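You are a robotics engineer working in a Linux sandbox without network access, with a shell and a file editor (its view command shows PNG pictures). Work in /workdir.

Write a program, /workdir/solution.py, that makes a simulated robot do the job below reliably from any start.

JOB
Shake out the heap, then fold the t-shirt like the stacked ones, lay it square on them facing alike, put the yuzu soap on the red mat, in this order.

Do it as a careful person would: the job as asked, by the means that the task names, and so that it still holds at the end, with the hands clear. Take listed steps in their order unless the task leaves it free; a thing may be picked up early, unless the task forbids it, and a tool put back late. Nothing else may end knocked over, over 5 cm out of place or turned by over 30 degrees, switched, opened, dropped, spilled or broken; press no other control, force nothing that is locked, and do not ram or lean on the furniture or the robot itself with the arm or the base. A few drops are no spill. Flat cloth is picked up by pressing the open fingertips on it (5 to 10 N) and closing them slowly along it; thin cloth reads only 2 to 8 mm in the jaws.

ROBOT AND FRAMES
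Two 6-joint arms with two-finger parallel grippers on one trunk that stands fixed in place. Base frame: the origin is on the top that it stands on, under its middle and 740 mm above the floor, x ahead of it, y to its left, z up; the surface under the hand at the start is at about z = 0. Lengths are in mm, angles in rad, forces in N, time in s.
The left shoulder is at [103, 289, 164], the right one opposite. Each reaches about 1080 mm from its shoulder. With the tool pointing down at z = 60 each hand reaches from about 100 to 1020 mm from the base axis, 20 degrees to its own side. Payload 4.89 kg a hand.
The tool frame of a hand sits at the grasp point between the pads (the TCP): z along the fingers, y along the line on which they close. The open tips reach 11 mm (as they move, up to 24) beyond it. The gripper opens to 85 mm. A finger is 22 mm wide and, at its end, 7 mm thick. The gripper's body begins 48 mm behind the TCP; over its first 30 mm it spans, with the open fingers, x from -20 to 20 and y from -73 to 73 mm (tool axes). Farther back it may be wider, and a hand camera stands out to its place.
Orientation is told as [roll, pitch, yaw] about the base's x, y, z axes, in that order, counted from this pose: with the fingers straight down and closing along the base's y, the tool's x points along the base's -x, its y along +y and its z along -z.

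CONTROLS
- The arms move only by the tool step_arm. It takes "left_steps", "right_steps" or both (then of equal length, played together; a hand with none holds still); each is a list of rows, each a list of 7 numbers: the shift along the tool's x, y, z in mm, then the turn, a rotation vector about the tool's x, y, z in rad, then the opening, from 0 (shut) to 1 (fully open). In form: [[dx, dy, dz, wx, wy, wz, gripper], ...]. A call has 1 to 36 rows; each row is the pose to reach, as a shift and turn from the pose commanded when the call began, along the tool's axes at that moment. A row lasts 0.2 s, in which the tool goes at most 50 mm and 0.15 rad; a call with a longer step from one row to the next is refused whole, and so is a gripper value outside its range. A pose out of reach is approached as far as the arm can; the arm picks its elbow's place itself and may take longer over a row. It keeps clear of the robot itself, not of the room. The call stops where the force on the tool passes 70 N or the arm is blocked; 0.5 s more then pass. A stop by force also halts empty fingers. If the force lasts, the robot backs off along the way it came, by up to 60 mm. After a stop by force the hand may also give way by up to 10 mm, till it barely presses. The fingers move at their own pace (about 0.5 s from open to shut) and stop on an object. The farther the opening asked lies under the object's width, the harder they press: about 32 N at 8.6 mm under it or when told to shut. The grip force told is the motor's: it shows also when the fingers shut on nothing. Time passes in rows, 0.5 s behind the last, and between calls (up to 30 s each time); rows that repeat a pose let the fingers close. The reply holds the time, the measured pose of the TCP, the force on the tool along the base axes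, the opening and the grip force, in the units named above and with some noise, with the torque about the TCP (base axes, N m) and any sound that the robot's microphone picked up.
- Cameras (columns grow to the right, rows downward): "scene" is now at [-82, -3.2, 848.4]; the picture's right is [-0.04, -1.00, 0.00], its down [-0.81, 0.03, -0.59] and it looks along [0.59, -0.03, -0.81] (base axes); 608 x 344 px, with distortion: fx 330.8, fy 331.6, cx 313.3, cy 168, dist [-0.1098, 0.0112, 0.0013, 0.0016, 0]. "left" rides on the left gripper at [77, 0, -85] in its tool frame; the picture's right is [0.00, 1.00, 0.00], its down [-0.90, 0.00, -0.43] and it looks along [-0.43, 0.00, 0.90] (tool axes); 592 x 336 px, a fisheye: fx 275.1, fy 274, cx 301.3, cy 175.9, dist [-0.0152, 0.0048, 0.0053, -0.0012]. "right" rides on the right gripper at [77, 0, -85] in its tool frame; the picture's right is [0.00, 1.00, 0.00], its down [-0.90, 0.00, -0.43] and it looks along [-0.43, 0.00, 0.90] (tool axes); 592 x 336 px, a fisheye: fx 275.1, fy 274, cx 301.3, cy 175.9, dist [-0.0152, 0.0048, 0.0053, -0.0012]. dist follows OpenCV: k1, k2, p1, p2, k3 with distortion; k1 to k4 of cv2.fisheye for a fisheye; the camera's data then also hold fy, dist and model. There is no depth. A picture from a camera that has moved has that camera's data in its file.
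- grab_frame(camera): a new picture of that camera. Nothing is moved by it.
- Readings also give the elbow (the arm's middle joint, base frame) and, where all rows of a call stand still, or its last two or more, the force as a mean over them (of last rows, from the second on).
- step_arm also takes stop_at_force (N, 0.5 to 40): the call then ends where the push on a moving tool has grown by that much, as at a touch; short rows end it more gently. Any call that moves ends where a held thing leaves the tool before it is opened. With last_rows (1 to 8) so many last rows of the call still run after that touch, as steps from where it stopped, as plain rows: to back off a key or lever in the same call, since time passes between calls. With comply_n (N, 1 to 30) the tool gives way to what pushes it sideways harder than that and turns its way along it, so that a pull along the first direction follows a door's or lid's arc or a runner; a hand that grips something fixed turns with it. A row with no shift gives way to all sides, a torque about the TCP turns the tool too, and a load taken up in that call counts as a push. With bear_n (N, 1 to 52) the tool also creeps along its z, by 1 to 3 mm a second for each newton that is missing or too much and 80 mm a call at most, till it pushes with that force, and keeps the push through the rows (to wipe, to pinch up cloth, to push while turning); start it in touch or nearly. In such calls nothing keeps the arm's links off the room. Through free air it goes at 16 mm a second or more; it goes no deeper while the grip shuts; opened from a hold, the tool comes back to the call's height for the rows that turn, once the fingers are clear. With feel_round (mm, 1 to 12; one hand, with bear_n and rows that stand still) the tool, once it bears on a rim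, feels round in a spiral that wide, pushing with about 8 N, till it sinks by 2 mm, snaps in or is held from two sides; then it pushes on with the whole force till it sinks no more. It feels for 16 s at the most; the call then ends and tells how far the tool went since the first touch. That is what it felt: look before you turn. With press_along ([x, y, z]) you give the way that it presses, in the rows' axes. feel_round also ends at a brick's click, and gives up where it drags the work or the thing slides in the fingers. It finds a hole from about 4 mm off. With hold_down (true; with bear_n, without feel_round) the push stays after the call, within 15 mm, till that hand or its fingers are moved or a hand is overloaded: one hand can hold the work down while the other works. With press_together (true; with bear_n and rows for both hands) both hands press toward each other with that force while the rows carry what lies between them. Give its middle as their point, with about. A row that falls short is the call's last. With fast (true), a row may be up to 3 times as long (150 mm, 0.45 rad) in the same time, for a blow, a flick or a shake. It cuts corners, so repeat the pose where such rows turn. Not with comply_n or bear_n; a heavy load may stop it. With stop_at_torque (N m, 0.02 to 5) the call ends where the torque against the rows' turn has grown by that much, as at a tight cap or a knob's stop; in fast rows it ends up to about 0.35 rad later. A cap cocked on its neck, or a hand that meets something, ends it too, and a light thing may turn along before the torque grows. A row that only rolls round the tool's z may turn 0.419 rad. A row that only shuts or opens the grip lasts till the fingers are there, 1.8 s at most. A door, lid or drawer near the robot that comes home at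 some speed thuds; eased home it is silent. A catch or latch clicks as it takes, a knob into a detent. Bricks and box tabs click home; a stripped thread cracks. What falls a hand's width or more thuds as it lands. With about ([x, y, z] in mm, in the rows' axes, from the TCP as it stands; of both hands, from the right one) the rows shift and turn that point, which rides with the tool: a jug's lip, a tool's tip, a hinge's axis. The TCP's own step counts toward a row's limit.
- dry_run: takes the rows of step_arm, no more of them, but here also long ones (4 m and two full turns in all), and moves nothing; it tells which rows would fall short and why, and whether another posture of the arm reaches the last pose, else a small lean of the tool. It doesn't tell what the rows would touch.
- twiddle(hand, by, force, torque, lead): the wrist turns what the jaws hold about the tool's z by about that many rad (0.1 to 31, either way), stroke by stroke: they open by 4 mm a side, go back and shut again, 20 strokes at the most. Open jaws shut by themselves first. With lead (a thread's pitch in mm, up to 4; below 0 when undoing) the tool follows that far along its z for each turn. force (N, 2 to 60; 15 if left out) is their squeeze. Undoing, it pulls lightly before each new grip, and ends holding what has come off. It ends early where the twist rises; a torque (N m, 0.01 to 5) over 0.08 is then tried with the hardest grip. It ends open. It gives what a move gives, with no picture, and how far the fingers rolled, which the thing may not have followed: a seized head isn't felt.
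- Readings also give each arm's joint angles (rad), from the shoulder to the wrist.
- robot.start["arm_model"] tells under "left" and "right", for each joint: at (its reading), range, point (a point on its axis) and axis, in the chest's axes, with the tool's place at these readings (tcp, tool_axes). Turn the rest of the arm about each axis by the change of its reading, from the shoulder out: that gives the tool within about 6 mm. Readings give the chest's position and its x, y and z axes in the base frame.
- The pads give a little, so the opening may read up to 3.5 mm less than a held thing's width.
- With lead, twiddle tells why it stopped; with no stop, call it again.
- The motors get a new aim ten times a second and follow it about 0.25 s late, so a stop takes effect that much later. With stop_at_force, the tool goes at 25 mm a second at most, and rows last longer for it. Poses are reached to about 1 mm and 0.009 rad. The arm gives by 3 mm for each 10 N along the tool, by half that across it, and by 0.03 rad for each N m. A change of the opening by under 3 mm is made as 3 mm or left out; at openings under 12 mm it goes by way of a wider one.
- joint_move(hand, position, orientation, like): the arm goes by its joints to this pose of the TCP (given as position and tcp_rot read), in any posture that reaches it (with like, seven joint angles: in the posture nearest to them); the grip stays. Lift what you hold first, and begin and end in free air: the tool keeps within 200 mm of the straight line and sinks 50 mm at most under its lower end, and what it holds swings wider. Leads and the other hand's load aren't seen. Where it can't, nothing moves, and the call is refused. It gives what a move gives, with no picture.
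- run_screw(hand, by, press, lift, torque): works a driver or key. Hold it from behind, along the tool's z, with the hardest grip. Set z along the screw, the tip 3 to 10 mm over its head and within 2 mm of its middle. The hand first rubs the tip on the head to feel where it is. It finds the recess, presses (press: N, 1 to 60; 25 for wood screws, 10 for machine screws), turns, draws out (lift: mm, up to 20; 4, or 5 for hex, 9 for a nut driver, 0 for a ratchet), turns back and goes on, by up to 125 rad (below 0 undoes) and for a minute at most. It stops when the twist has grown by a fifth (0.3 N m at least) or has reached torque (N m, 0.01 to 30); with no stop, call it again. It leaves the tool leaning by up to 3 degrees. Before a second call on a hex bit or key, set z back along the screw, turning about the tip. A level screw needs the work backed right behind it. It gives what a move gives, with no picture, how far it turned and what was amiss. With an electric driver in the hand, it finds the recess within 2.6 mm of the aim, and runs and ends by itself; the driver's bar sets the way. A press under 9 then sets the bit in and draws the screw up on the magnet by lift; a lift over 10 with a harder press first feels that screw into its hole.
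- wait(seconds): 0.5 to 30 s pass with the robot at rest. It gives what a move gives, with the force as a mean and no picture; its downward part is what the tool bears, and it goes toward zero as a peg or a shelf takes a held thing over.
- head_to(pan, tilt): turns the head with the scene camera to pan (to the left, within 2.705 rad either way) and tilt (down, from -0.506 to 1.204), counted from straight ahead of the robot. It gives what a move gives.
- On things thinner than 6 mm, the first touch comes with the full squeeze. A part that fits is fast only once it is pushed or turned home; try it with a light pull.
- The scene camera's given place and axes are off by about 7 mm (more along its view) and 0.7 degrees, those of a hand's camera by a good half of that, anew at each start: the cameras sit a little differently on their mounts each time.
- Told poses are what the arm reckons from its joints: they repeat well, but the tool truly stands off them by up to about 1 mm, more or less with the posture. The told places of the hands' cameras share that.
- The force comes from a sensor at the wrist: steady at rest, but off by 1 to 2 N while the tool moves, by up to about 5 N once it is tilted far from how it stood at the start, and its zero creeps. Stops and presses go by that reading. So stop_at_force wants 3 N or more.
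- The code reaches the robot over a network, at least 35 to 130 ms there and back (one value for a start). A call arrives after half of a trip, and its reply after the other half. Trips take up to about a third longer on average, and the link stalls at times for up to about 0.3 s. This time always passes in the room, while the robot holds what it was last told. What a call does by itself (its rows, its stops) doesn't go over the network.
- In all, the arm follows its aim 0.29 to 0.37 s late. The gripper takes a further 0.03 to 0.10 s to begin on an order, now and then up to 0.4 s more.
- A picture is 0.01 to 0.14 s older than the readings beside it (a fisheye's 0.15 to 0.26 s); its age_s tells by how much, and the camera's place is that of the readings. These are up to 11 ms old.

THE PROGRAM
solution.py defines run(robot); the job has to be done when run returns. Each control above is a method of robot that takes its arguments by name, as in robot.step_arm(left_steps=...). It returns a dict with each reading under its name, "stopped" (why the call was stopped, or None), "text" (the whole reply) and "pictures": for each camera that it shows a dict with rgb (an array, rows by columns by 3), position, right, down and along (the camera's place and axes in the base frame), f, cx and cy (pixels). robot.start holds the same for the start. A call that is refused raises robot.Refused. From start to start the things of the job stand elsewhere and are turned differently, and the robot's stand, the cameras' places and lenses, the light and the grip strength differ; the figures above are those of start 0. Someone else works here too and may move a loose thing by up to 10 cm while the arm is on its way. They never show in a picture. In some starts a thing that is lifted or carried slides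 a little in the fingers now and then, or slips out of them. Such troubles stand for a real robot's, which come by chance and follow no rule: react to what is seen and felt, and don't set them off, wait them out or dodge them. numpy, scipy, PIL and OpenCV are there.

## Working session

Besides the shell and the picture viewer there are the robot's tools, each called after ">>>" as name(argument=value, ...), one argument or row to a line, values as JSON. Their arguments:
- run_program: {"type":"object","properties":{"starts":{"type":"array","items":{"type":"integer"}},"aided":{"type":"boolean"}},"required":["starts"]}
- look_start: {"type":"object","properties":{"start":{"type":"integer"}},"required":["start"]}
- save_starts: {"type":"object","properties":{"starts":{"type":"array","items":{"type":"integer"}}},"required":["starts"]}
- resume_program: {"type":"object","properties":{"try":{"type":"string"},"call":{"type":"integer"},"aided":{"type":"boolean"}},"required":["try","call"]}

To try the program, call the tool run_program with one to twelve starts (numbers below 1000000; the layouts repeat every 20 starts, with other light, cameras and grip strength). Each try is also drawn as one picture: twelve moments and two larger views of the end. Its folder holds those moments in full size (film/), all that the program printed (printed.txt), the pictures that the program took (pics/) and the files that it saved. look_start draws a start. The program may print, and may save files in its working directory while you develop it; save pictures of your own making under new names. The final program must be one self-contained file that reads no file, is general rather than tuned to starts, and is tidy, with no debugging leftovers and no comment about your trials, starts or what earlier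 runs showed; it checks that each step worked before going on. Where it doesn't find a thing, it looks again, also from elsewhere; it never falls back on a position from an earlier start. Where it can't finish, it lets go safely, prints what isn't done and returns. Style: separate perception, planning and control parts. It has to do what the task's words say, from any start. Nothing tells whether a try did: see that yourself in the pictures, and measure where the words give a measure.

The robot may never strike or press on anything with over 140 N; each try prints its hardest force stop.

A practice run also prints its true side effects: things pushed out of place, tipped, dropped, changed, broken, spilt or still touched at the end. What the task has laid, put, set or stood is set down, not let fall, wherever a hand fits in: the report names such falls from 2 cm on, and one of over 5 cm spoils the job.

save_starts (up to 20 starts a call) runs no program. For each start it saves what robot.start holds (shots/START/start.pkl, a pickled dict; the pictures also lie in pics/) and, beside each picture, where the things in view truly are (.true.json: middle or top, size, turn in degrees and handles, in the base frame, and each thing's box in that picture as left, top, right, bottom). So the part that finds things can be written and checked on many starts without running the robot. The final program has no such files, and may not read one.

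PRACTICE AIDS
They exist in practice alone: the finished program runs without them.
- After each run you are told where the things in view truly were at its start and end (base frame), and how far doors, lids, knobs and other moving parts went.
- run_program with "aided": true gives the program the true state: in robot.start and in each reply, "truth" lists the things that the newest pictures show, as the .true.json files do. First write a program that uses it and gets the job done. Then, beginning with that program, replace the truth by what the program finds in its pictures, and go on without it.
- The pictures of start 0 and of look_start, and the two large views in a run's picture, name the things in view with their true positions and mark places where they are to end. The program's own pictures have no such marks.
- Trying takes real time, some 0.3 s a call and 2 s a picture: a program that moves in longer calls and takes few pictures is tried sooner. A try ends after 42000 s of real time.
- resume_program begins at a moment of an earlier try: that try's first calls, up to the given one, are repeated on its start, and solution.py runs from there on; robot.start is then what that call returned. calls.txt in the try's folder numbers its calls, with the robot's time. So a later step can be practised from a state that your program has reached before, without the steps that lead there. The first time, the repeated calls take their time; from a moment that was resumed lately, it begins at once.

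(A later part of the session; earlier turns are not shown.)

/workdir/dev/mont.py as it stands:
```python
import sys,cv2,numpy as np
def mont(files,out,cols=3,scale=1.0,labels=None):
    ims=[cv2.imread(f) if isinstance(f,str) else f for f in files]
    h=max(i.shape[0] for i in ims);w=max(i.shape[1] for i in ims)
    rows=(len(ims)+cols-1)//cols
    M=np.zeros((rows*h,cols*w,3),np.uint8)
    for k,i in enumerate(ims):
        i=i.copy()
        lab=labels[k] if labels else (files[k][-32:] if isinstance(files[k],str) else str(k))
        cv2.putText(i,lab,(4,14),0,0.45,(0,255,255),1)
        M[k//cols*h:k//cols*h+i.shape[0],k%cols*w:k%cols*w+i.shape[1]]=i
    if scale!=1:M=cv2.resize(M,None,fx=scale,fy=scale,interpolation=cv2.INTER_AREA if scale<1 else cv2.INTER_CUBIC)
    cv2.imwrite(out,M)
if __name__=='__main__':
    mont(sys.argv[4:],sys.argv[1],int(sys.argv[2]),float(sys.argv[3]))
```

View /workdir/dev/a.png

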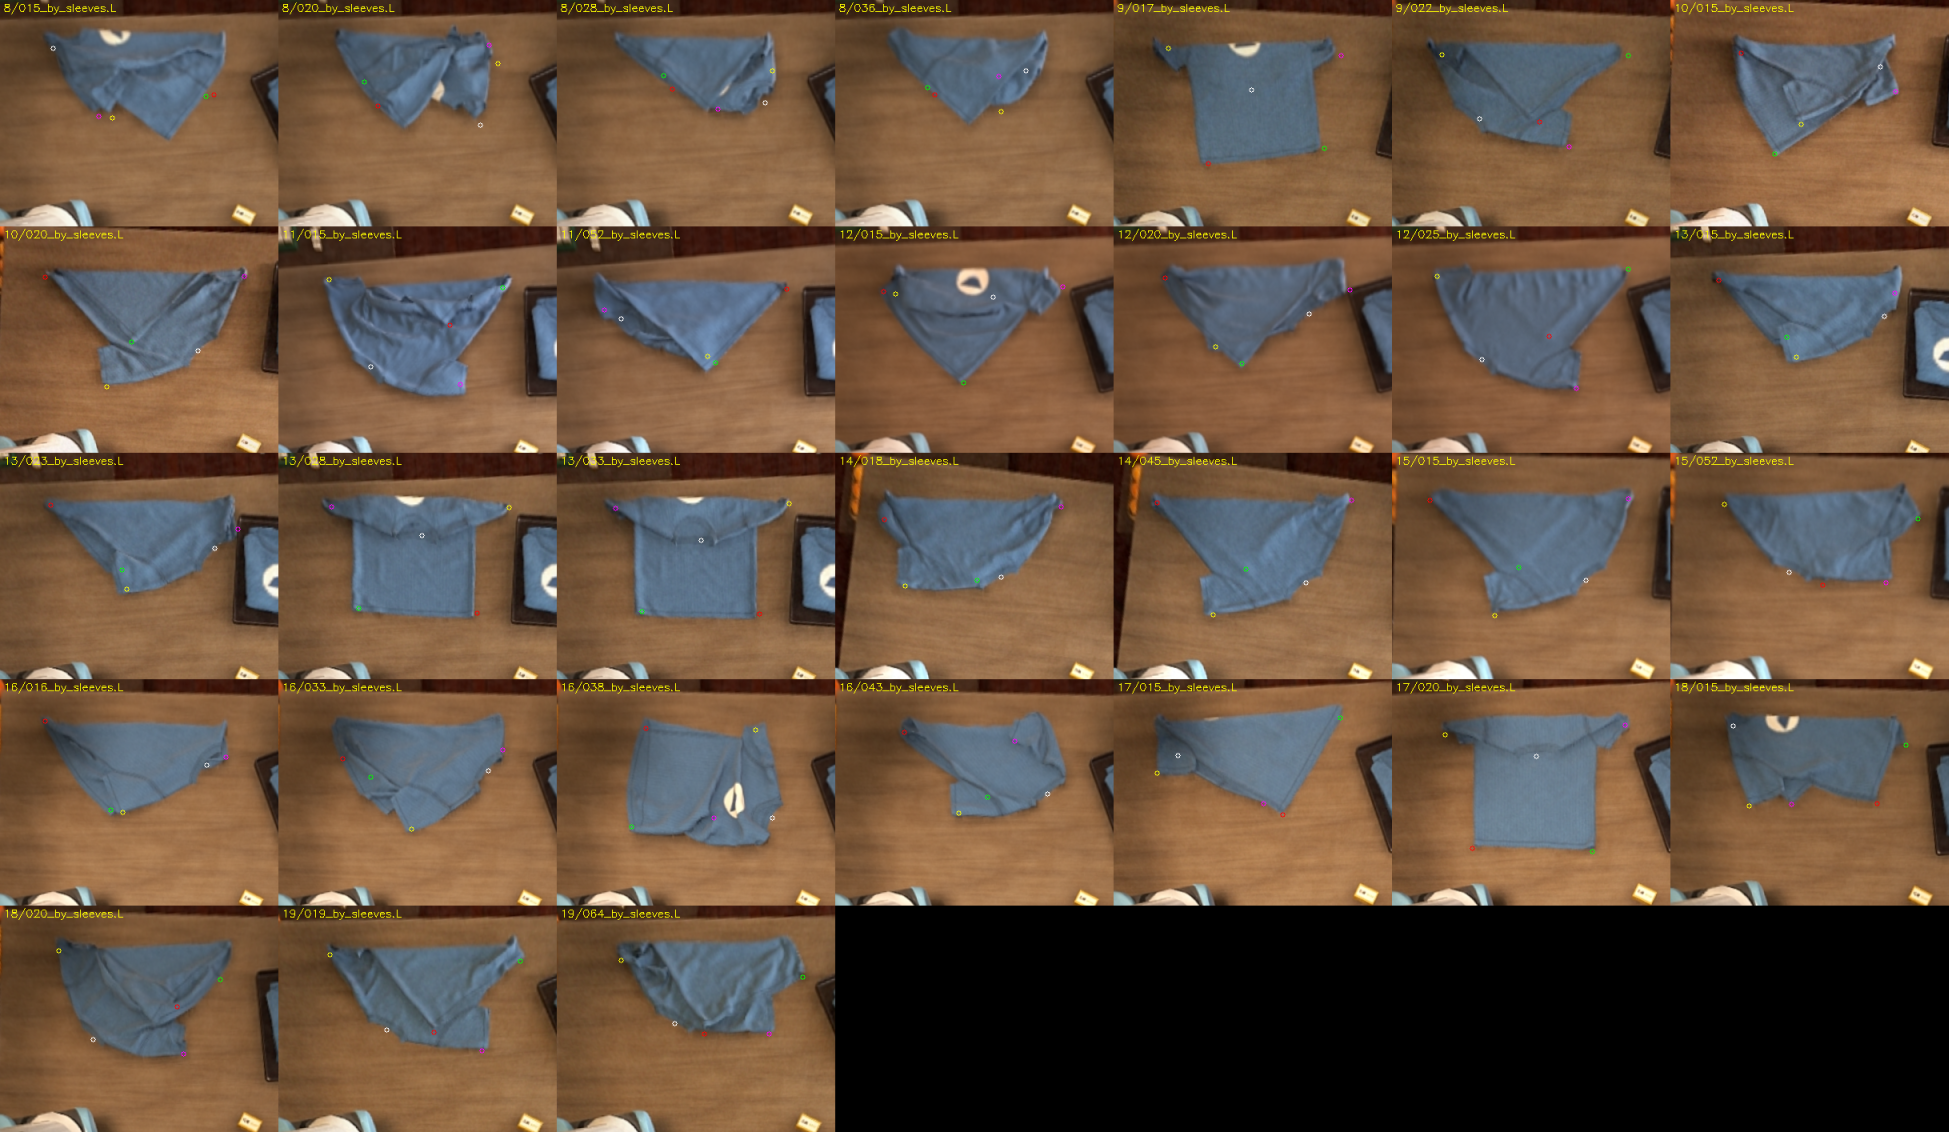

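```bash
cd /workdir/dev; P=""; for i in 9 10 12 17 18 19; do P="$P 007_start$i/*_fold_sides.look_at_shirt_scene 007_start$i/*_fold_in_half.look_at_shirt_scene"; done; set -f; python3 pv.py a.png 6 1 plan:170:-170:730:390:1.75 $P '007_start1[15]/*_fold_sides.look_at_shirt_scene'; python3 pv.py b.png 4 1 plan:170:-50:730:290:1 '007_start*/*put_on_stack.look_at_shirt_scene'
```

```text
(no output)
```

View /workdir/dev/a.png

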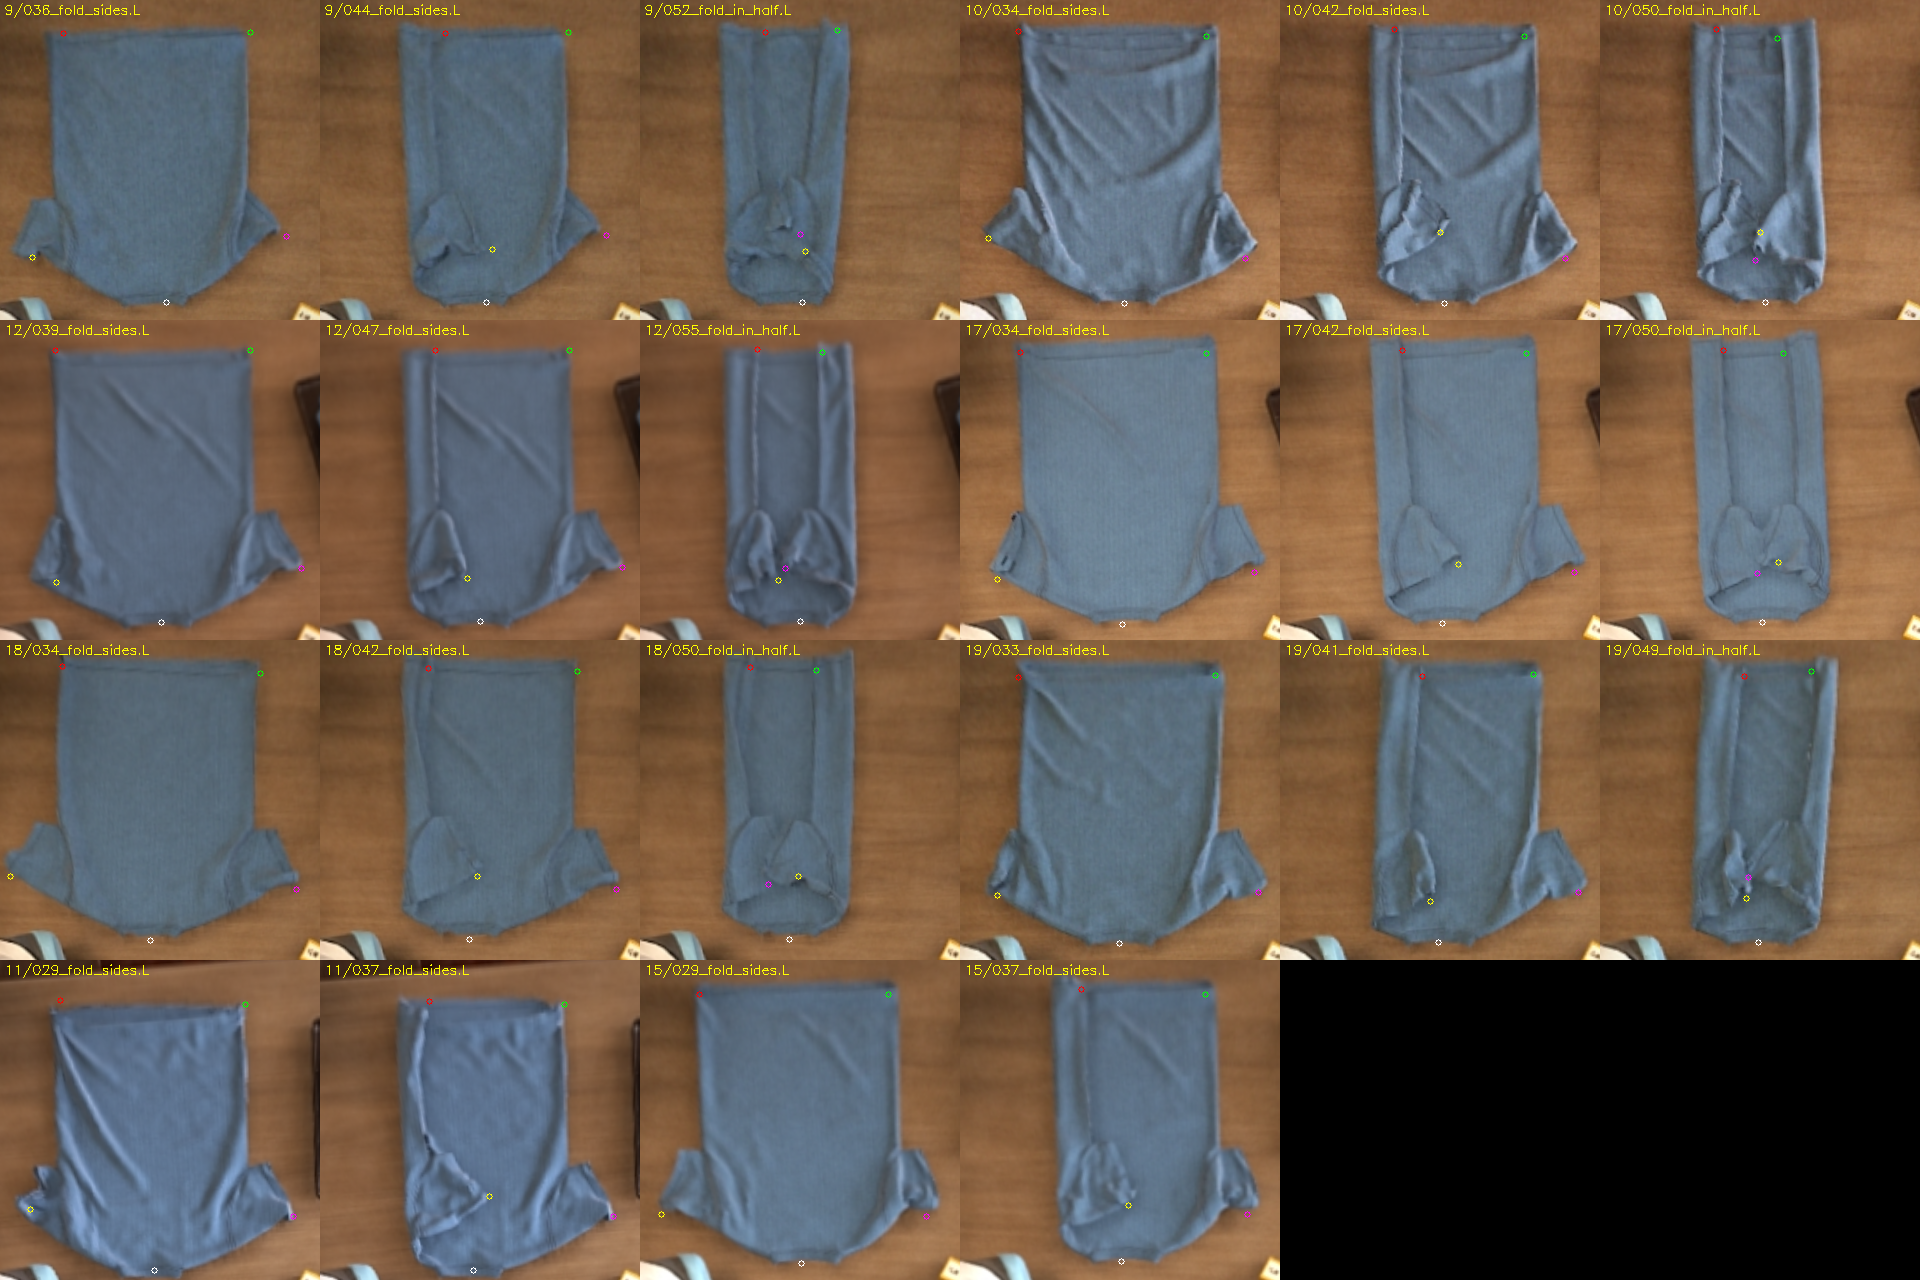

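View /workdir/dev/b.png

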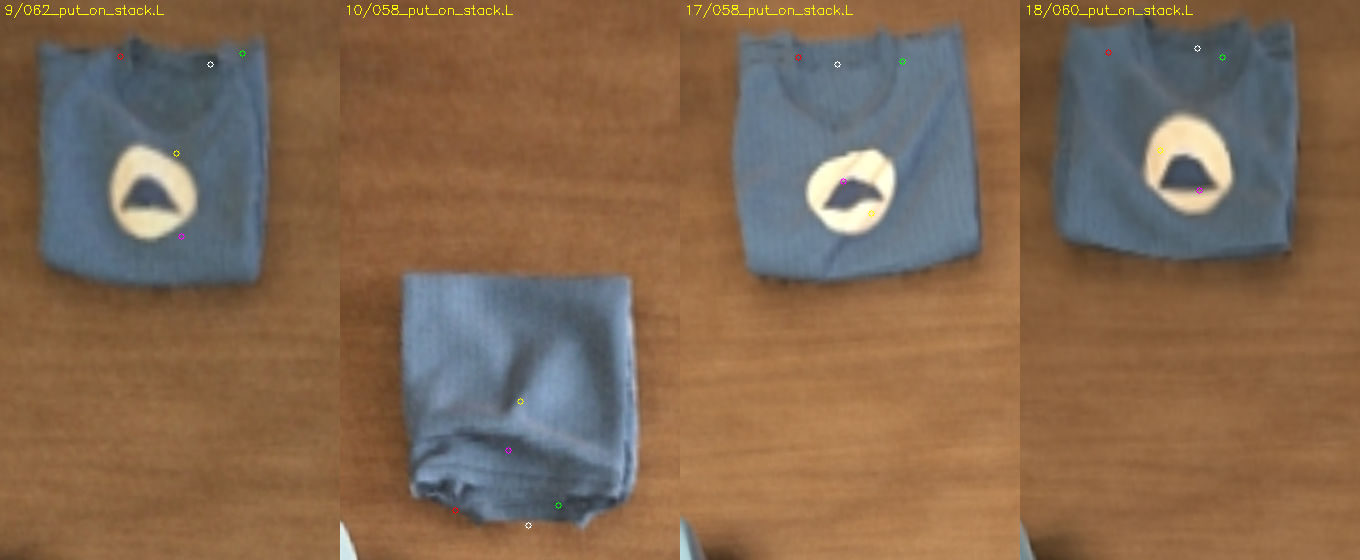

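```bash
cd /workdir/dev; wc -l src/*; cat src/a_base.py src/b_see.py
```

```text
  143 src/a_base.py
  179 src/b_see.py
  194 src/c_plan.py
  170 src/d_control.py
  353 src/e_job.py
   66 src/x_dev.py
 1105 total
"""Shakes out a heaped t-shirt, folds it like the stacked ones, lays it on them and puts the soap on the mat.

The parts are geometry, perception (pictures to measures), planning (measures to hand paths),
control (hand paths to robot calls) and the job, which strings them together and checks each step.
Lengths are in mm, angles in rad, and places in the base frame.
"""
from collections import namedtuple

import cv2
import numpy as np
from scipy import ndimage
from scipy.spatial.transform import Rotation

LEFT, RIGHT = HANDS = ("left", "right")
OTHER = {LEFT: RIGHT, RIGHT: LEFT}
SIDE = {LEFT: 1.0, RIGHT: -1.0}


class Failed(Exception):
    """A step did not work; the message says what was seen or felt."""


# ---------------------------------------------------------------- geometry

def vec(*values):
    return np.array(values, float)


def norm(v):
    return np.linalg.norm(v, axis=-1)


def unit(v):
    return np.asarray(v, float) / max(norm(v), 1e-9)


def heading(angle):
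    return vec(np.cos(angle), np.sin(angle))


def angle_of(v):
    return float(np.arctan2(v[1], v[0]))


def left_of(v):
    return vec(-v[1], v[0])


def wrap(angle, period=2 * np.pi):
    return (angle + period / 2) % period - period / 2


def at(xy, z):
    return vec(xy[0], xy[1], z)


AHEAD, LEFTWARD = vec(1, 0), vec(0, 1)


class Box(namedtuple("Box", "centre axis length width")):
    """A rectangle on the table; its length runs along the unit vector axis."""

    @classmethod
    def around(cls, points):
        """The smallest rectangle around the points, with the longer side as its length."""
        a, b, c, _ = cv2.boxPoints(cv2.minAreaRect(points.astype(np.float32))).astype(float)
        short, long = sorted((b - a, c - b), key=norm)
        return cls((a + c) / 2, unit(long), norm(long), norm(short))

    def point(self, along=0.0, across=0.0):
        return self.centre + along * self.axis + across * left_of(self.axis)

    def local(self, points):
        """Points as (along, across) from the centre."""
        return (points - self.centre) @ np.stack([self.axis, left_of(self.axis)], -1)

    def corners(self, margin=0.0):
        return np.array([self.point(i * (self.length / 2 + margin), j * (self.width / 2 + margin))
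                         for i, j in ((1, 1), (-1, 1), (-1, -1), (1, -1))])


class Grid:
    """Square cells on the table; the array axes are the base's x and y."""

    def __init__(self, low, high, cell):
        self.low, self.cell = np.asarray(low, float), cell
        axes = [np.arange(a, b, cell) for a, b in zip(self.low, high)]
        self.points = np.stack(np.meshgrid(*axes, indexing="ij"), -1)
        self.shape = self.points.shape[:2]

    def lifted(self, z):
        return np.dstack([self.points, np.full(self.shape, float(z))])

    def sample(self, image, points):
        index = (np.asarray(points, float) - self.low) / self.cell
        values = ndimage.map_coordinates(image.astype(np.float32), index.reshape(-1, 2).T, order=1, mode="nearest")
        return values.reshape(index.shape[:-1])

    def fill(self, polygon):
        mask = np.zeros(self.shape, np.uint8)
        index = (np.asarray(polygon) - self.low)[:, ::-1] / self.cell
        cv2.fillPoly(mask, [np.round(index * 8).astype(np.int32)], 1, shift=3)
        return mask > 0

    def hull(self, mask):
        return self.fill(cv2.convexHull(self.points[mask].astype(np.float32))[:, 0])

    def outline(self, mask):
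        """The outer edge of a region, as points in their order."""
        found, _ = cv2.findContours(mask.astype(np.uint8), cv2.RETR_EXTERNAL, cv2.CHAIN_APPROX_NONE)
        return max(found, key=len)[:, 0, ::-1] * self.cell + self.low

    def area(self, mask):
        return float(mask.sum()) * self.cell ** 2

    def regions(self, mask, least):
        """The connected parts of a mask that cover at least so many square mm, largest first."""
        labels, count = ndimage.label(mask)
        areas = np.bincount(labels.ravel(), minlength=count + 1)[1:] * self.cell ** 2
        return [labels == i + 1 for i in np.argsort(-areas) if areas[i] >= least]


def project(picture, points):
    """Pixels at which base-frame points show in a picture; far outside it where they can't."""
    offset = np.asarray(points, float) - picture["position"]
    x, y, z = (offset @ np.asarray(picture[axis]) for axis in ("right", "down", "along"))
    k = picture["dist"]
    if picture["model"] == "fisheye":
        radius = np.hypot(x, y) + 1e-9
        slant = np.arctan2(radius, z)
        scale = slant * np.polyval([k[3], k[2], k[1], k[0], 1.0], slant ** 2) / radius
        u, v, inside = x * scale, y * scale, slant < 1.0
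    else:
        x, y = x / np.maximum(z, 1e-3), y / np.maximum(z, 1e-3)
        r2 = x * x + y * y
        scale = np.polyval([k[4], k[1], k[0], 1.0], r2)
        u = x * scale + 2 * k[2] * x * y + k[3] * (r2 + 2 * x * x)
        v = y * scale + 2 * k[3] * x * y + k[2] * (r2 + 2 * y * y)
        inside = r2 < 2.6
    pixels = np.stack([picture["cx"] + picture["f"] * u, picture["cy"] + picture["fy"] * v], -1)
    return np.where(inside[..., None], pixels, -1000.0)


# -------------------------------------------------------------- perception

TABLE = Grid((-20, -800), (880, 700), 2.5)
CLOTH_Z, SOAP_Z, MAT_Z, TRAY_Z, STACK_Z = 4.0, 18.0, 6.0, 15.0, 33.0    # heights at which their outlines lie
FINGERS_SHOW_FROM = 0.08    # in a hand's picture, this many rad below the middle
LINK_RADIUS = 68.0

Shirt = namedtuple("Shirt", "points outline prints")


def hidden_by(arms, eye, points):
    """Which of the points the arms, given as chains of thick links, hide from the eye."""
    rays = points[::2, ::2] - eye
    rays /= norm(rays)[..., None]
    hidden = np.zeros(rays.shape[:2], bool)
    for chain in arms:
        for start, end in zip(chain, chain[1:]):
            for centre in np.linspace(start, end, 2 + int(norm(end - start) / 50)) - eye:
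                hidden |= rays @ centre > np.sqrt(max(centre @ centre - LINK_RADIUS ** 2, 0))
    return np.kron(hidden, np.ones((2, 2), bool))[:points.shape[0], :points.shape[1]]


def colour_maps(rgb):
    """Blueness, greenness and lightness as logarithms, counted from the wood in the same picture."""
    red, green, blue = np.moveaxis(cv2.GaussianBlur(rgb.astype(np.float32), (0, 0), 0.6) + 6.0, -1, 0)
    maps = np.log(np.dstack([blue / red, green / red, red + green + blue]))
    wood = (maps[..., 0] < -0.25) & (maps[..., 1] > -0.55) & (maps[..., 2] > np.percentile(maps[..., 2], 90) - 0.9)
    return maps - (np.median(maps[wood], 0) if wood.mean() > 0.02 else np.float32([-0.65, -0.31, 5.85]))


class View:
    """A picture resampled at one base-frame point for each cell of a grid."""

    def __init__(self, picture, grid, points, arms=()):
        self.grid = grid
        pixels = project(picture, points).astype(np.float32)
        rows, columns = picture["rgb"].shape[:2]
        self.seen = ((pixels > 1) & (pixels < (columns - 2, rows - 2))).all(-1)
        self.seen &= ~hidden_by(arms, np.asarray(picture["position"]), points)
        self.clear_of_fingers = (picture["model"] != "fisheye") | (
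            pixels[..., 1] < picture["cy"] + FINGERS_SHOW_FROM * picture["fy"])
        maps = cv2.remap(colour_maps(picture["rgb"]), pixels[..., 0], pixels[..., 1], cv2.INTER_LINEAR)
        self.blue, self.green, self.light = np.moveaxis(maps, -1, 0)

    def parts(self, mask, least):
        """The regions of a mask without specks and holes, largest first."""
        clean = ndimage.binary_opening(mask & self.seen, iterations=2)
        return [ndimage.binary_fill_holes(region) for region in self.grid.regions(clean, least)]

    def contrast(self, channel, span=110.0):
        """A colour map less its surroundings."""
        step = int(span / 11 / self.grid.cell)
        around = ndimage.median_filter(np.where(self.seen, channel, 0)[::step, ::step], 11)
        return channel - cv2.resize(around, channel.shape[::-1])

    def cloths(self, where=True):
        glare = (self.light > 0.4) & (self.blue < 0.85)
        dark = (self.light < -0.6) & (self.blue < 0.75)
        return self.parts((self.blue > 0.55) & ~glare & ~dark & self.clear_of_fingers & where, 2000)

    def prints(self, cloth):
        """The light patches on a cloth."""
        inside = ndimage.binary_erosion(self.grid.hull(cloth), iterations=2)
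        pale = self.blue < np.median(self.blue[cloth]) - 0.3
        lighter = self.light > np.median(self.light[cloth]) + 0.3
        return self.parts(inside & lighter & pale & (self.blue > 0.15), 1000)


def find_table(view):
    """The cells of the table's top."""
    wood = (abs(view.blue) < 0.35) & (abs(view.green) < 0.2) & (view.light > -0.55)
    parts = view.parts(ndimage.binary_opening(wood, iterations=4), 200000)
    return view.grid.hull(parts[0]) if parts else None


def find_mat(view, where=True):
    red = (view.green < -0.5) & (view.light > -0.55)
    whole = [part for part in view.parts(red & where, 4000) if view.seen[ndimage.binary_dilation(part, iterations=2)].all()]
    boxes = [Box.around(view.grid.points[view.grid.hull(part)]) for part in whole]
    return next((box for box in boxes if box.length < 170 and box.width > 60), None)


def find_soap(view, where=True):
    """The soap is a small box with yellow sides and a white label."""
    blue, green, light = map(view.contrast, (view.blue, view.green, view.light))
    yellow = (view.blue < -0.15) & (blue < -0.2) & (view.green > -0.2) & (light > -0.15)
    label = (view.blue < 0.7) & (view.green > -0.05) & (green > 0.07) & (light > 0.3)
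    body = ndimage.binary_closing(yellow | label, iterations=2)
    for part in view.parts(body & where, 700):
        box = Box.around(view.grid.points[part])
        rim = ndimage.binary_dilation(part, iterations=2) & (blue < -0.12)
        if 42 < box.length < 105 and 20 < box.width < 75 and view.grid.area(rim) > 60:
            return box
    return None


def find_stack(view, near):
    """The folded shirt nearest to a place, with its axis toward the collar, and the middle of its print."""
    for cloth in sorted(view.cloths(), key=lambda part: norm(view.grid.points[part].mean(0) - near)):
        box, prints = Box.around(view.grid.points[cloth]), view.prints(cloth)
        if prints and view.grid.area(cloth) > 0.8 * box.length * box.width > 25000:
            emblem = view.grid.points[view.grid.hull(prints[0])].mean(0)
            along, across = box.local(emblem)
            if abs(across) > abs(along):
                box = Box(box.centre, left_of(box.axis), box.width, box.length)
            return box._replace(axis=-np.sign(box.local(emblem)[0]) * box.axis), emblem
    return None


def find_tray(view, stack, mat, table):
    """The dark tray around the stack and the mat, squared to the stack."""
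    dark = table & (view.light < -0.5) & (view.green > -0.3) & (view.blue > 0.08)
    under = view.grid.fill(stack.corners(15)) | view.grid.fill(mat.corners(20))
    part = next(part for part in view.parts(dark | under, 1) if (part & under).any())
    low, high = np.percentile(stack.local(view.grid.points[part]), (0.2, 99.8), axis=0)
    return Box(stack.point(*(low + high) / 2), stack.axis, *(high - low))


def extent(points, origin, outward, offsets=(-8.0, 0.0, 8.0)):
    """How far a cloth reaches from origin along outward, on lines set off to the left; -inf where it isn't met."""
    along, across = (points - origin) @ outward, (points - origin) @ left_of(outward)
    return np.array([along.max(where=abs(across - offset) < 2, initial=-np.inf) for offset in offsets])


def tip_of(points, direction):
    """The end of a cloth in a direction, and the way that this end points."""
    depth = points @ direction
    end = points[depth > depth.max() - 4]
    end = end[len(end) // 2]
    return end, unit(end - points[norm(points - end) < 50].mean(0))


def find_jutting_end(shirt):
    """The point of a heap's outline that has the least cloth around it."""
    return shirt.outline[(norm(shirt.outline[:, None] - shirt.points[None, ::5]) < 95).sum(1).argmin()]


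def find_free_sleeve(outline):
    """The tip of the sleeve that juts out beside the deepest notch of an outline, and the way to the other sleeve."""
    contour = np.round(outline).astype(np.int32)
    notches = cv2.convexityDefects(contour, np.sort(cv2.convexHull(contour, returnPoints=False), 0))
    for first, last, deepest, depth in sorted([] if notches is None else notches[:, 0], key=lambda notch: -notch[3]):
        armpit = outline[deepest]
        (cuff, way), (side, _) = sorted(((first, -1), (last, 1)), key=lambda end: norm(outline[end[0]] - armpit))
        if depth / 256 > 18 and norm(outline[cuff] - armpit) < 130 and armpit[0] < outline[:, 0].max() - 90:
            onward = np.roll(outline, -cuff, 0)[::way][1:]
            onward = onward[:np.argmax(norm(onward - onward[0]) > 150)]
            bulge = abs((onward - onward[0]) @ left_of(unit(onward[-1] - onward[0])))
            tip = onward[bulge.argmax() if bulge.max() > 25 else 0]
            return tip, LEFTWARD * np.sign(armpit[1] - outline[side][1])
    return None


def measure_body(points, axis, stations=np.linspace(40, 200, 9)):
    """The box on the straight sides of a cloth, measured at stations from its rear end, and their unevenness."""
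    centre = points.mean(0)
    for _ in range(3):
        rear = centre - axis * np.median(extent(points, centre, -axis, np.linspace(-80, 80, 9)))
        left = extent(points, rear, left_of(axis), -stations)
        right = extent(points, rear, -left_of(axis), stations)
        if not np.isfinite([*rear, *left, *right]).all():
            return None
        slope, offset = np.polyfit(stations, (left - right) / 2, 1)
        rear, axis = rear + offset * left_of(axis), heading(angle_of(axis) + np.arctan(slope))
        length = np.percentile((points - rear) @ axis, 99.8)
        centre = rear + axis * length / 2
    return Box(centre, axis, length, np.median(left + right)), np.ptp(left + right)


def find_neck(points, body):
    """The middle of the notch between the two corners of the collar."""
    offsets = np.arange(-110.0, 111.0, 2.5)
    top = ndimage.gaussian_filter1d(np.maximum(extent(points, body.centre, body.axis, offsets), 0), 2)
    middles = offsets[abs(offsets) <= 40]
    notch = sum(weight * np.interp(middles + shift, offsets, top)
                for shift, weight in ((-58, 1), (-20, -1), (20, -1), (58, 1), (-90, -0.5), (90, -0.5)))
    return body.point(body.length / 2, middles[notch.argmax()])
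```

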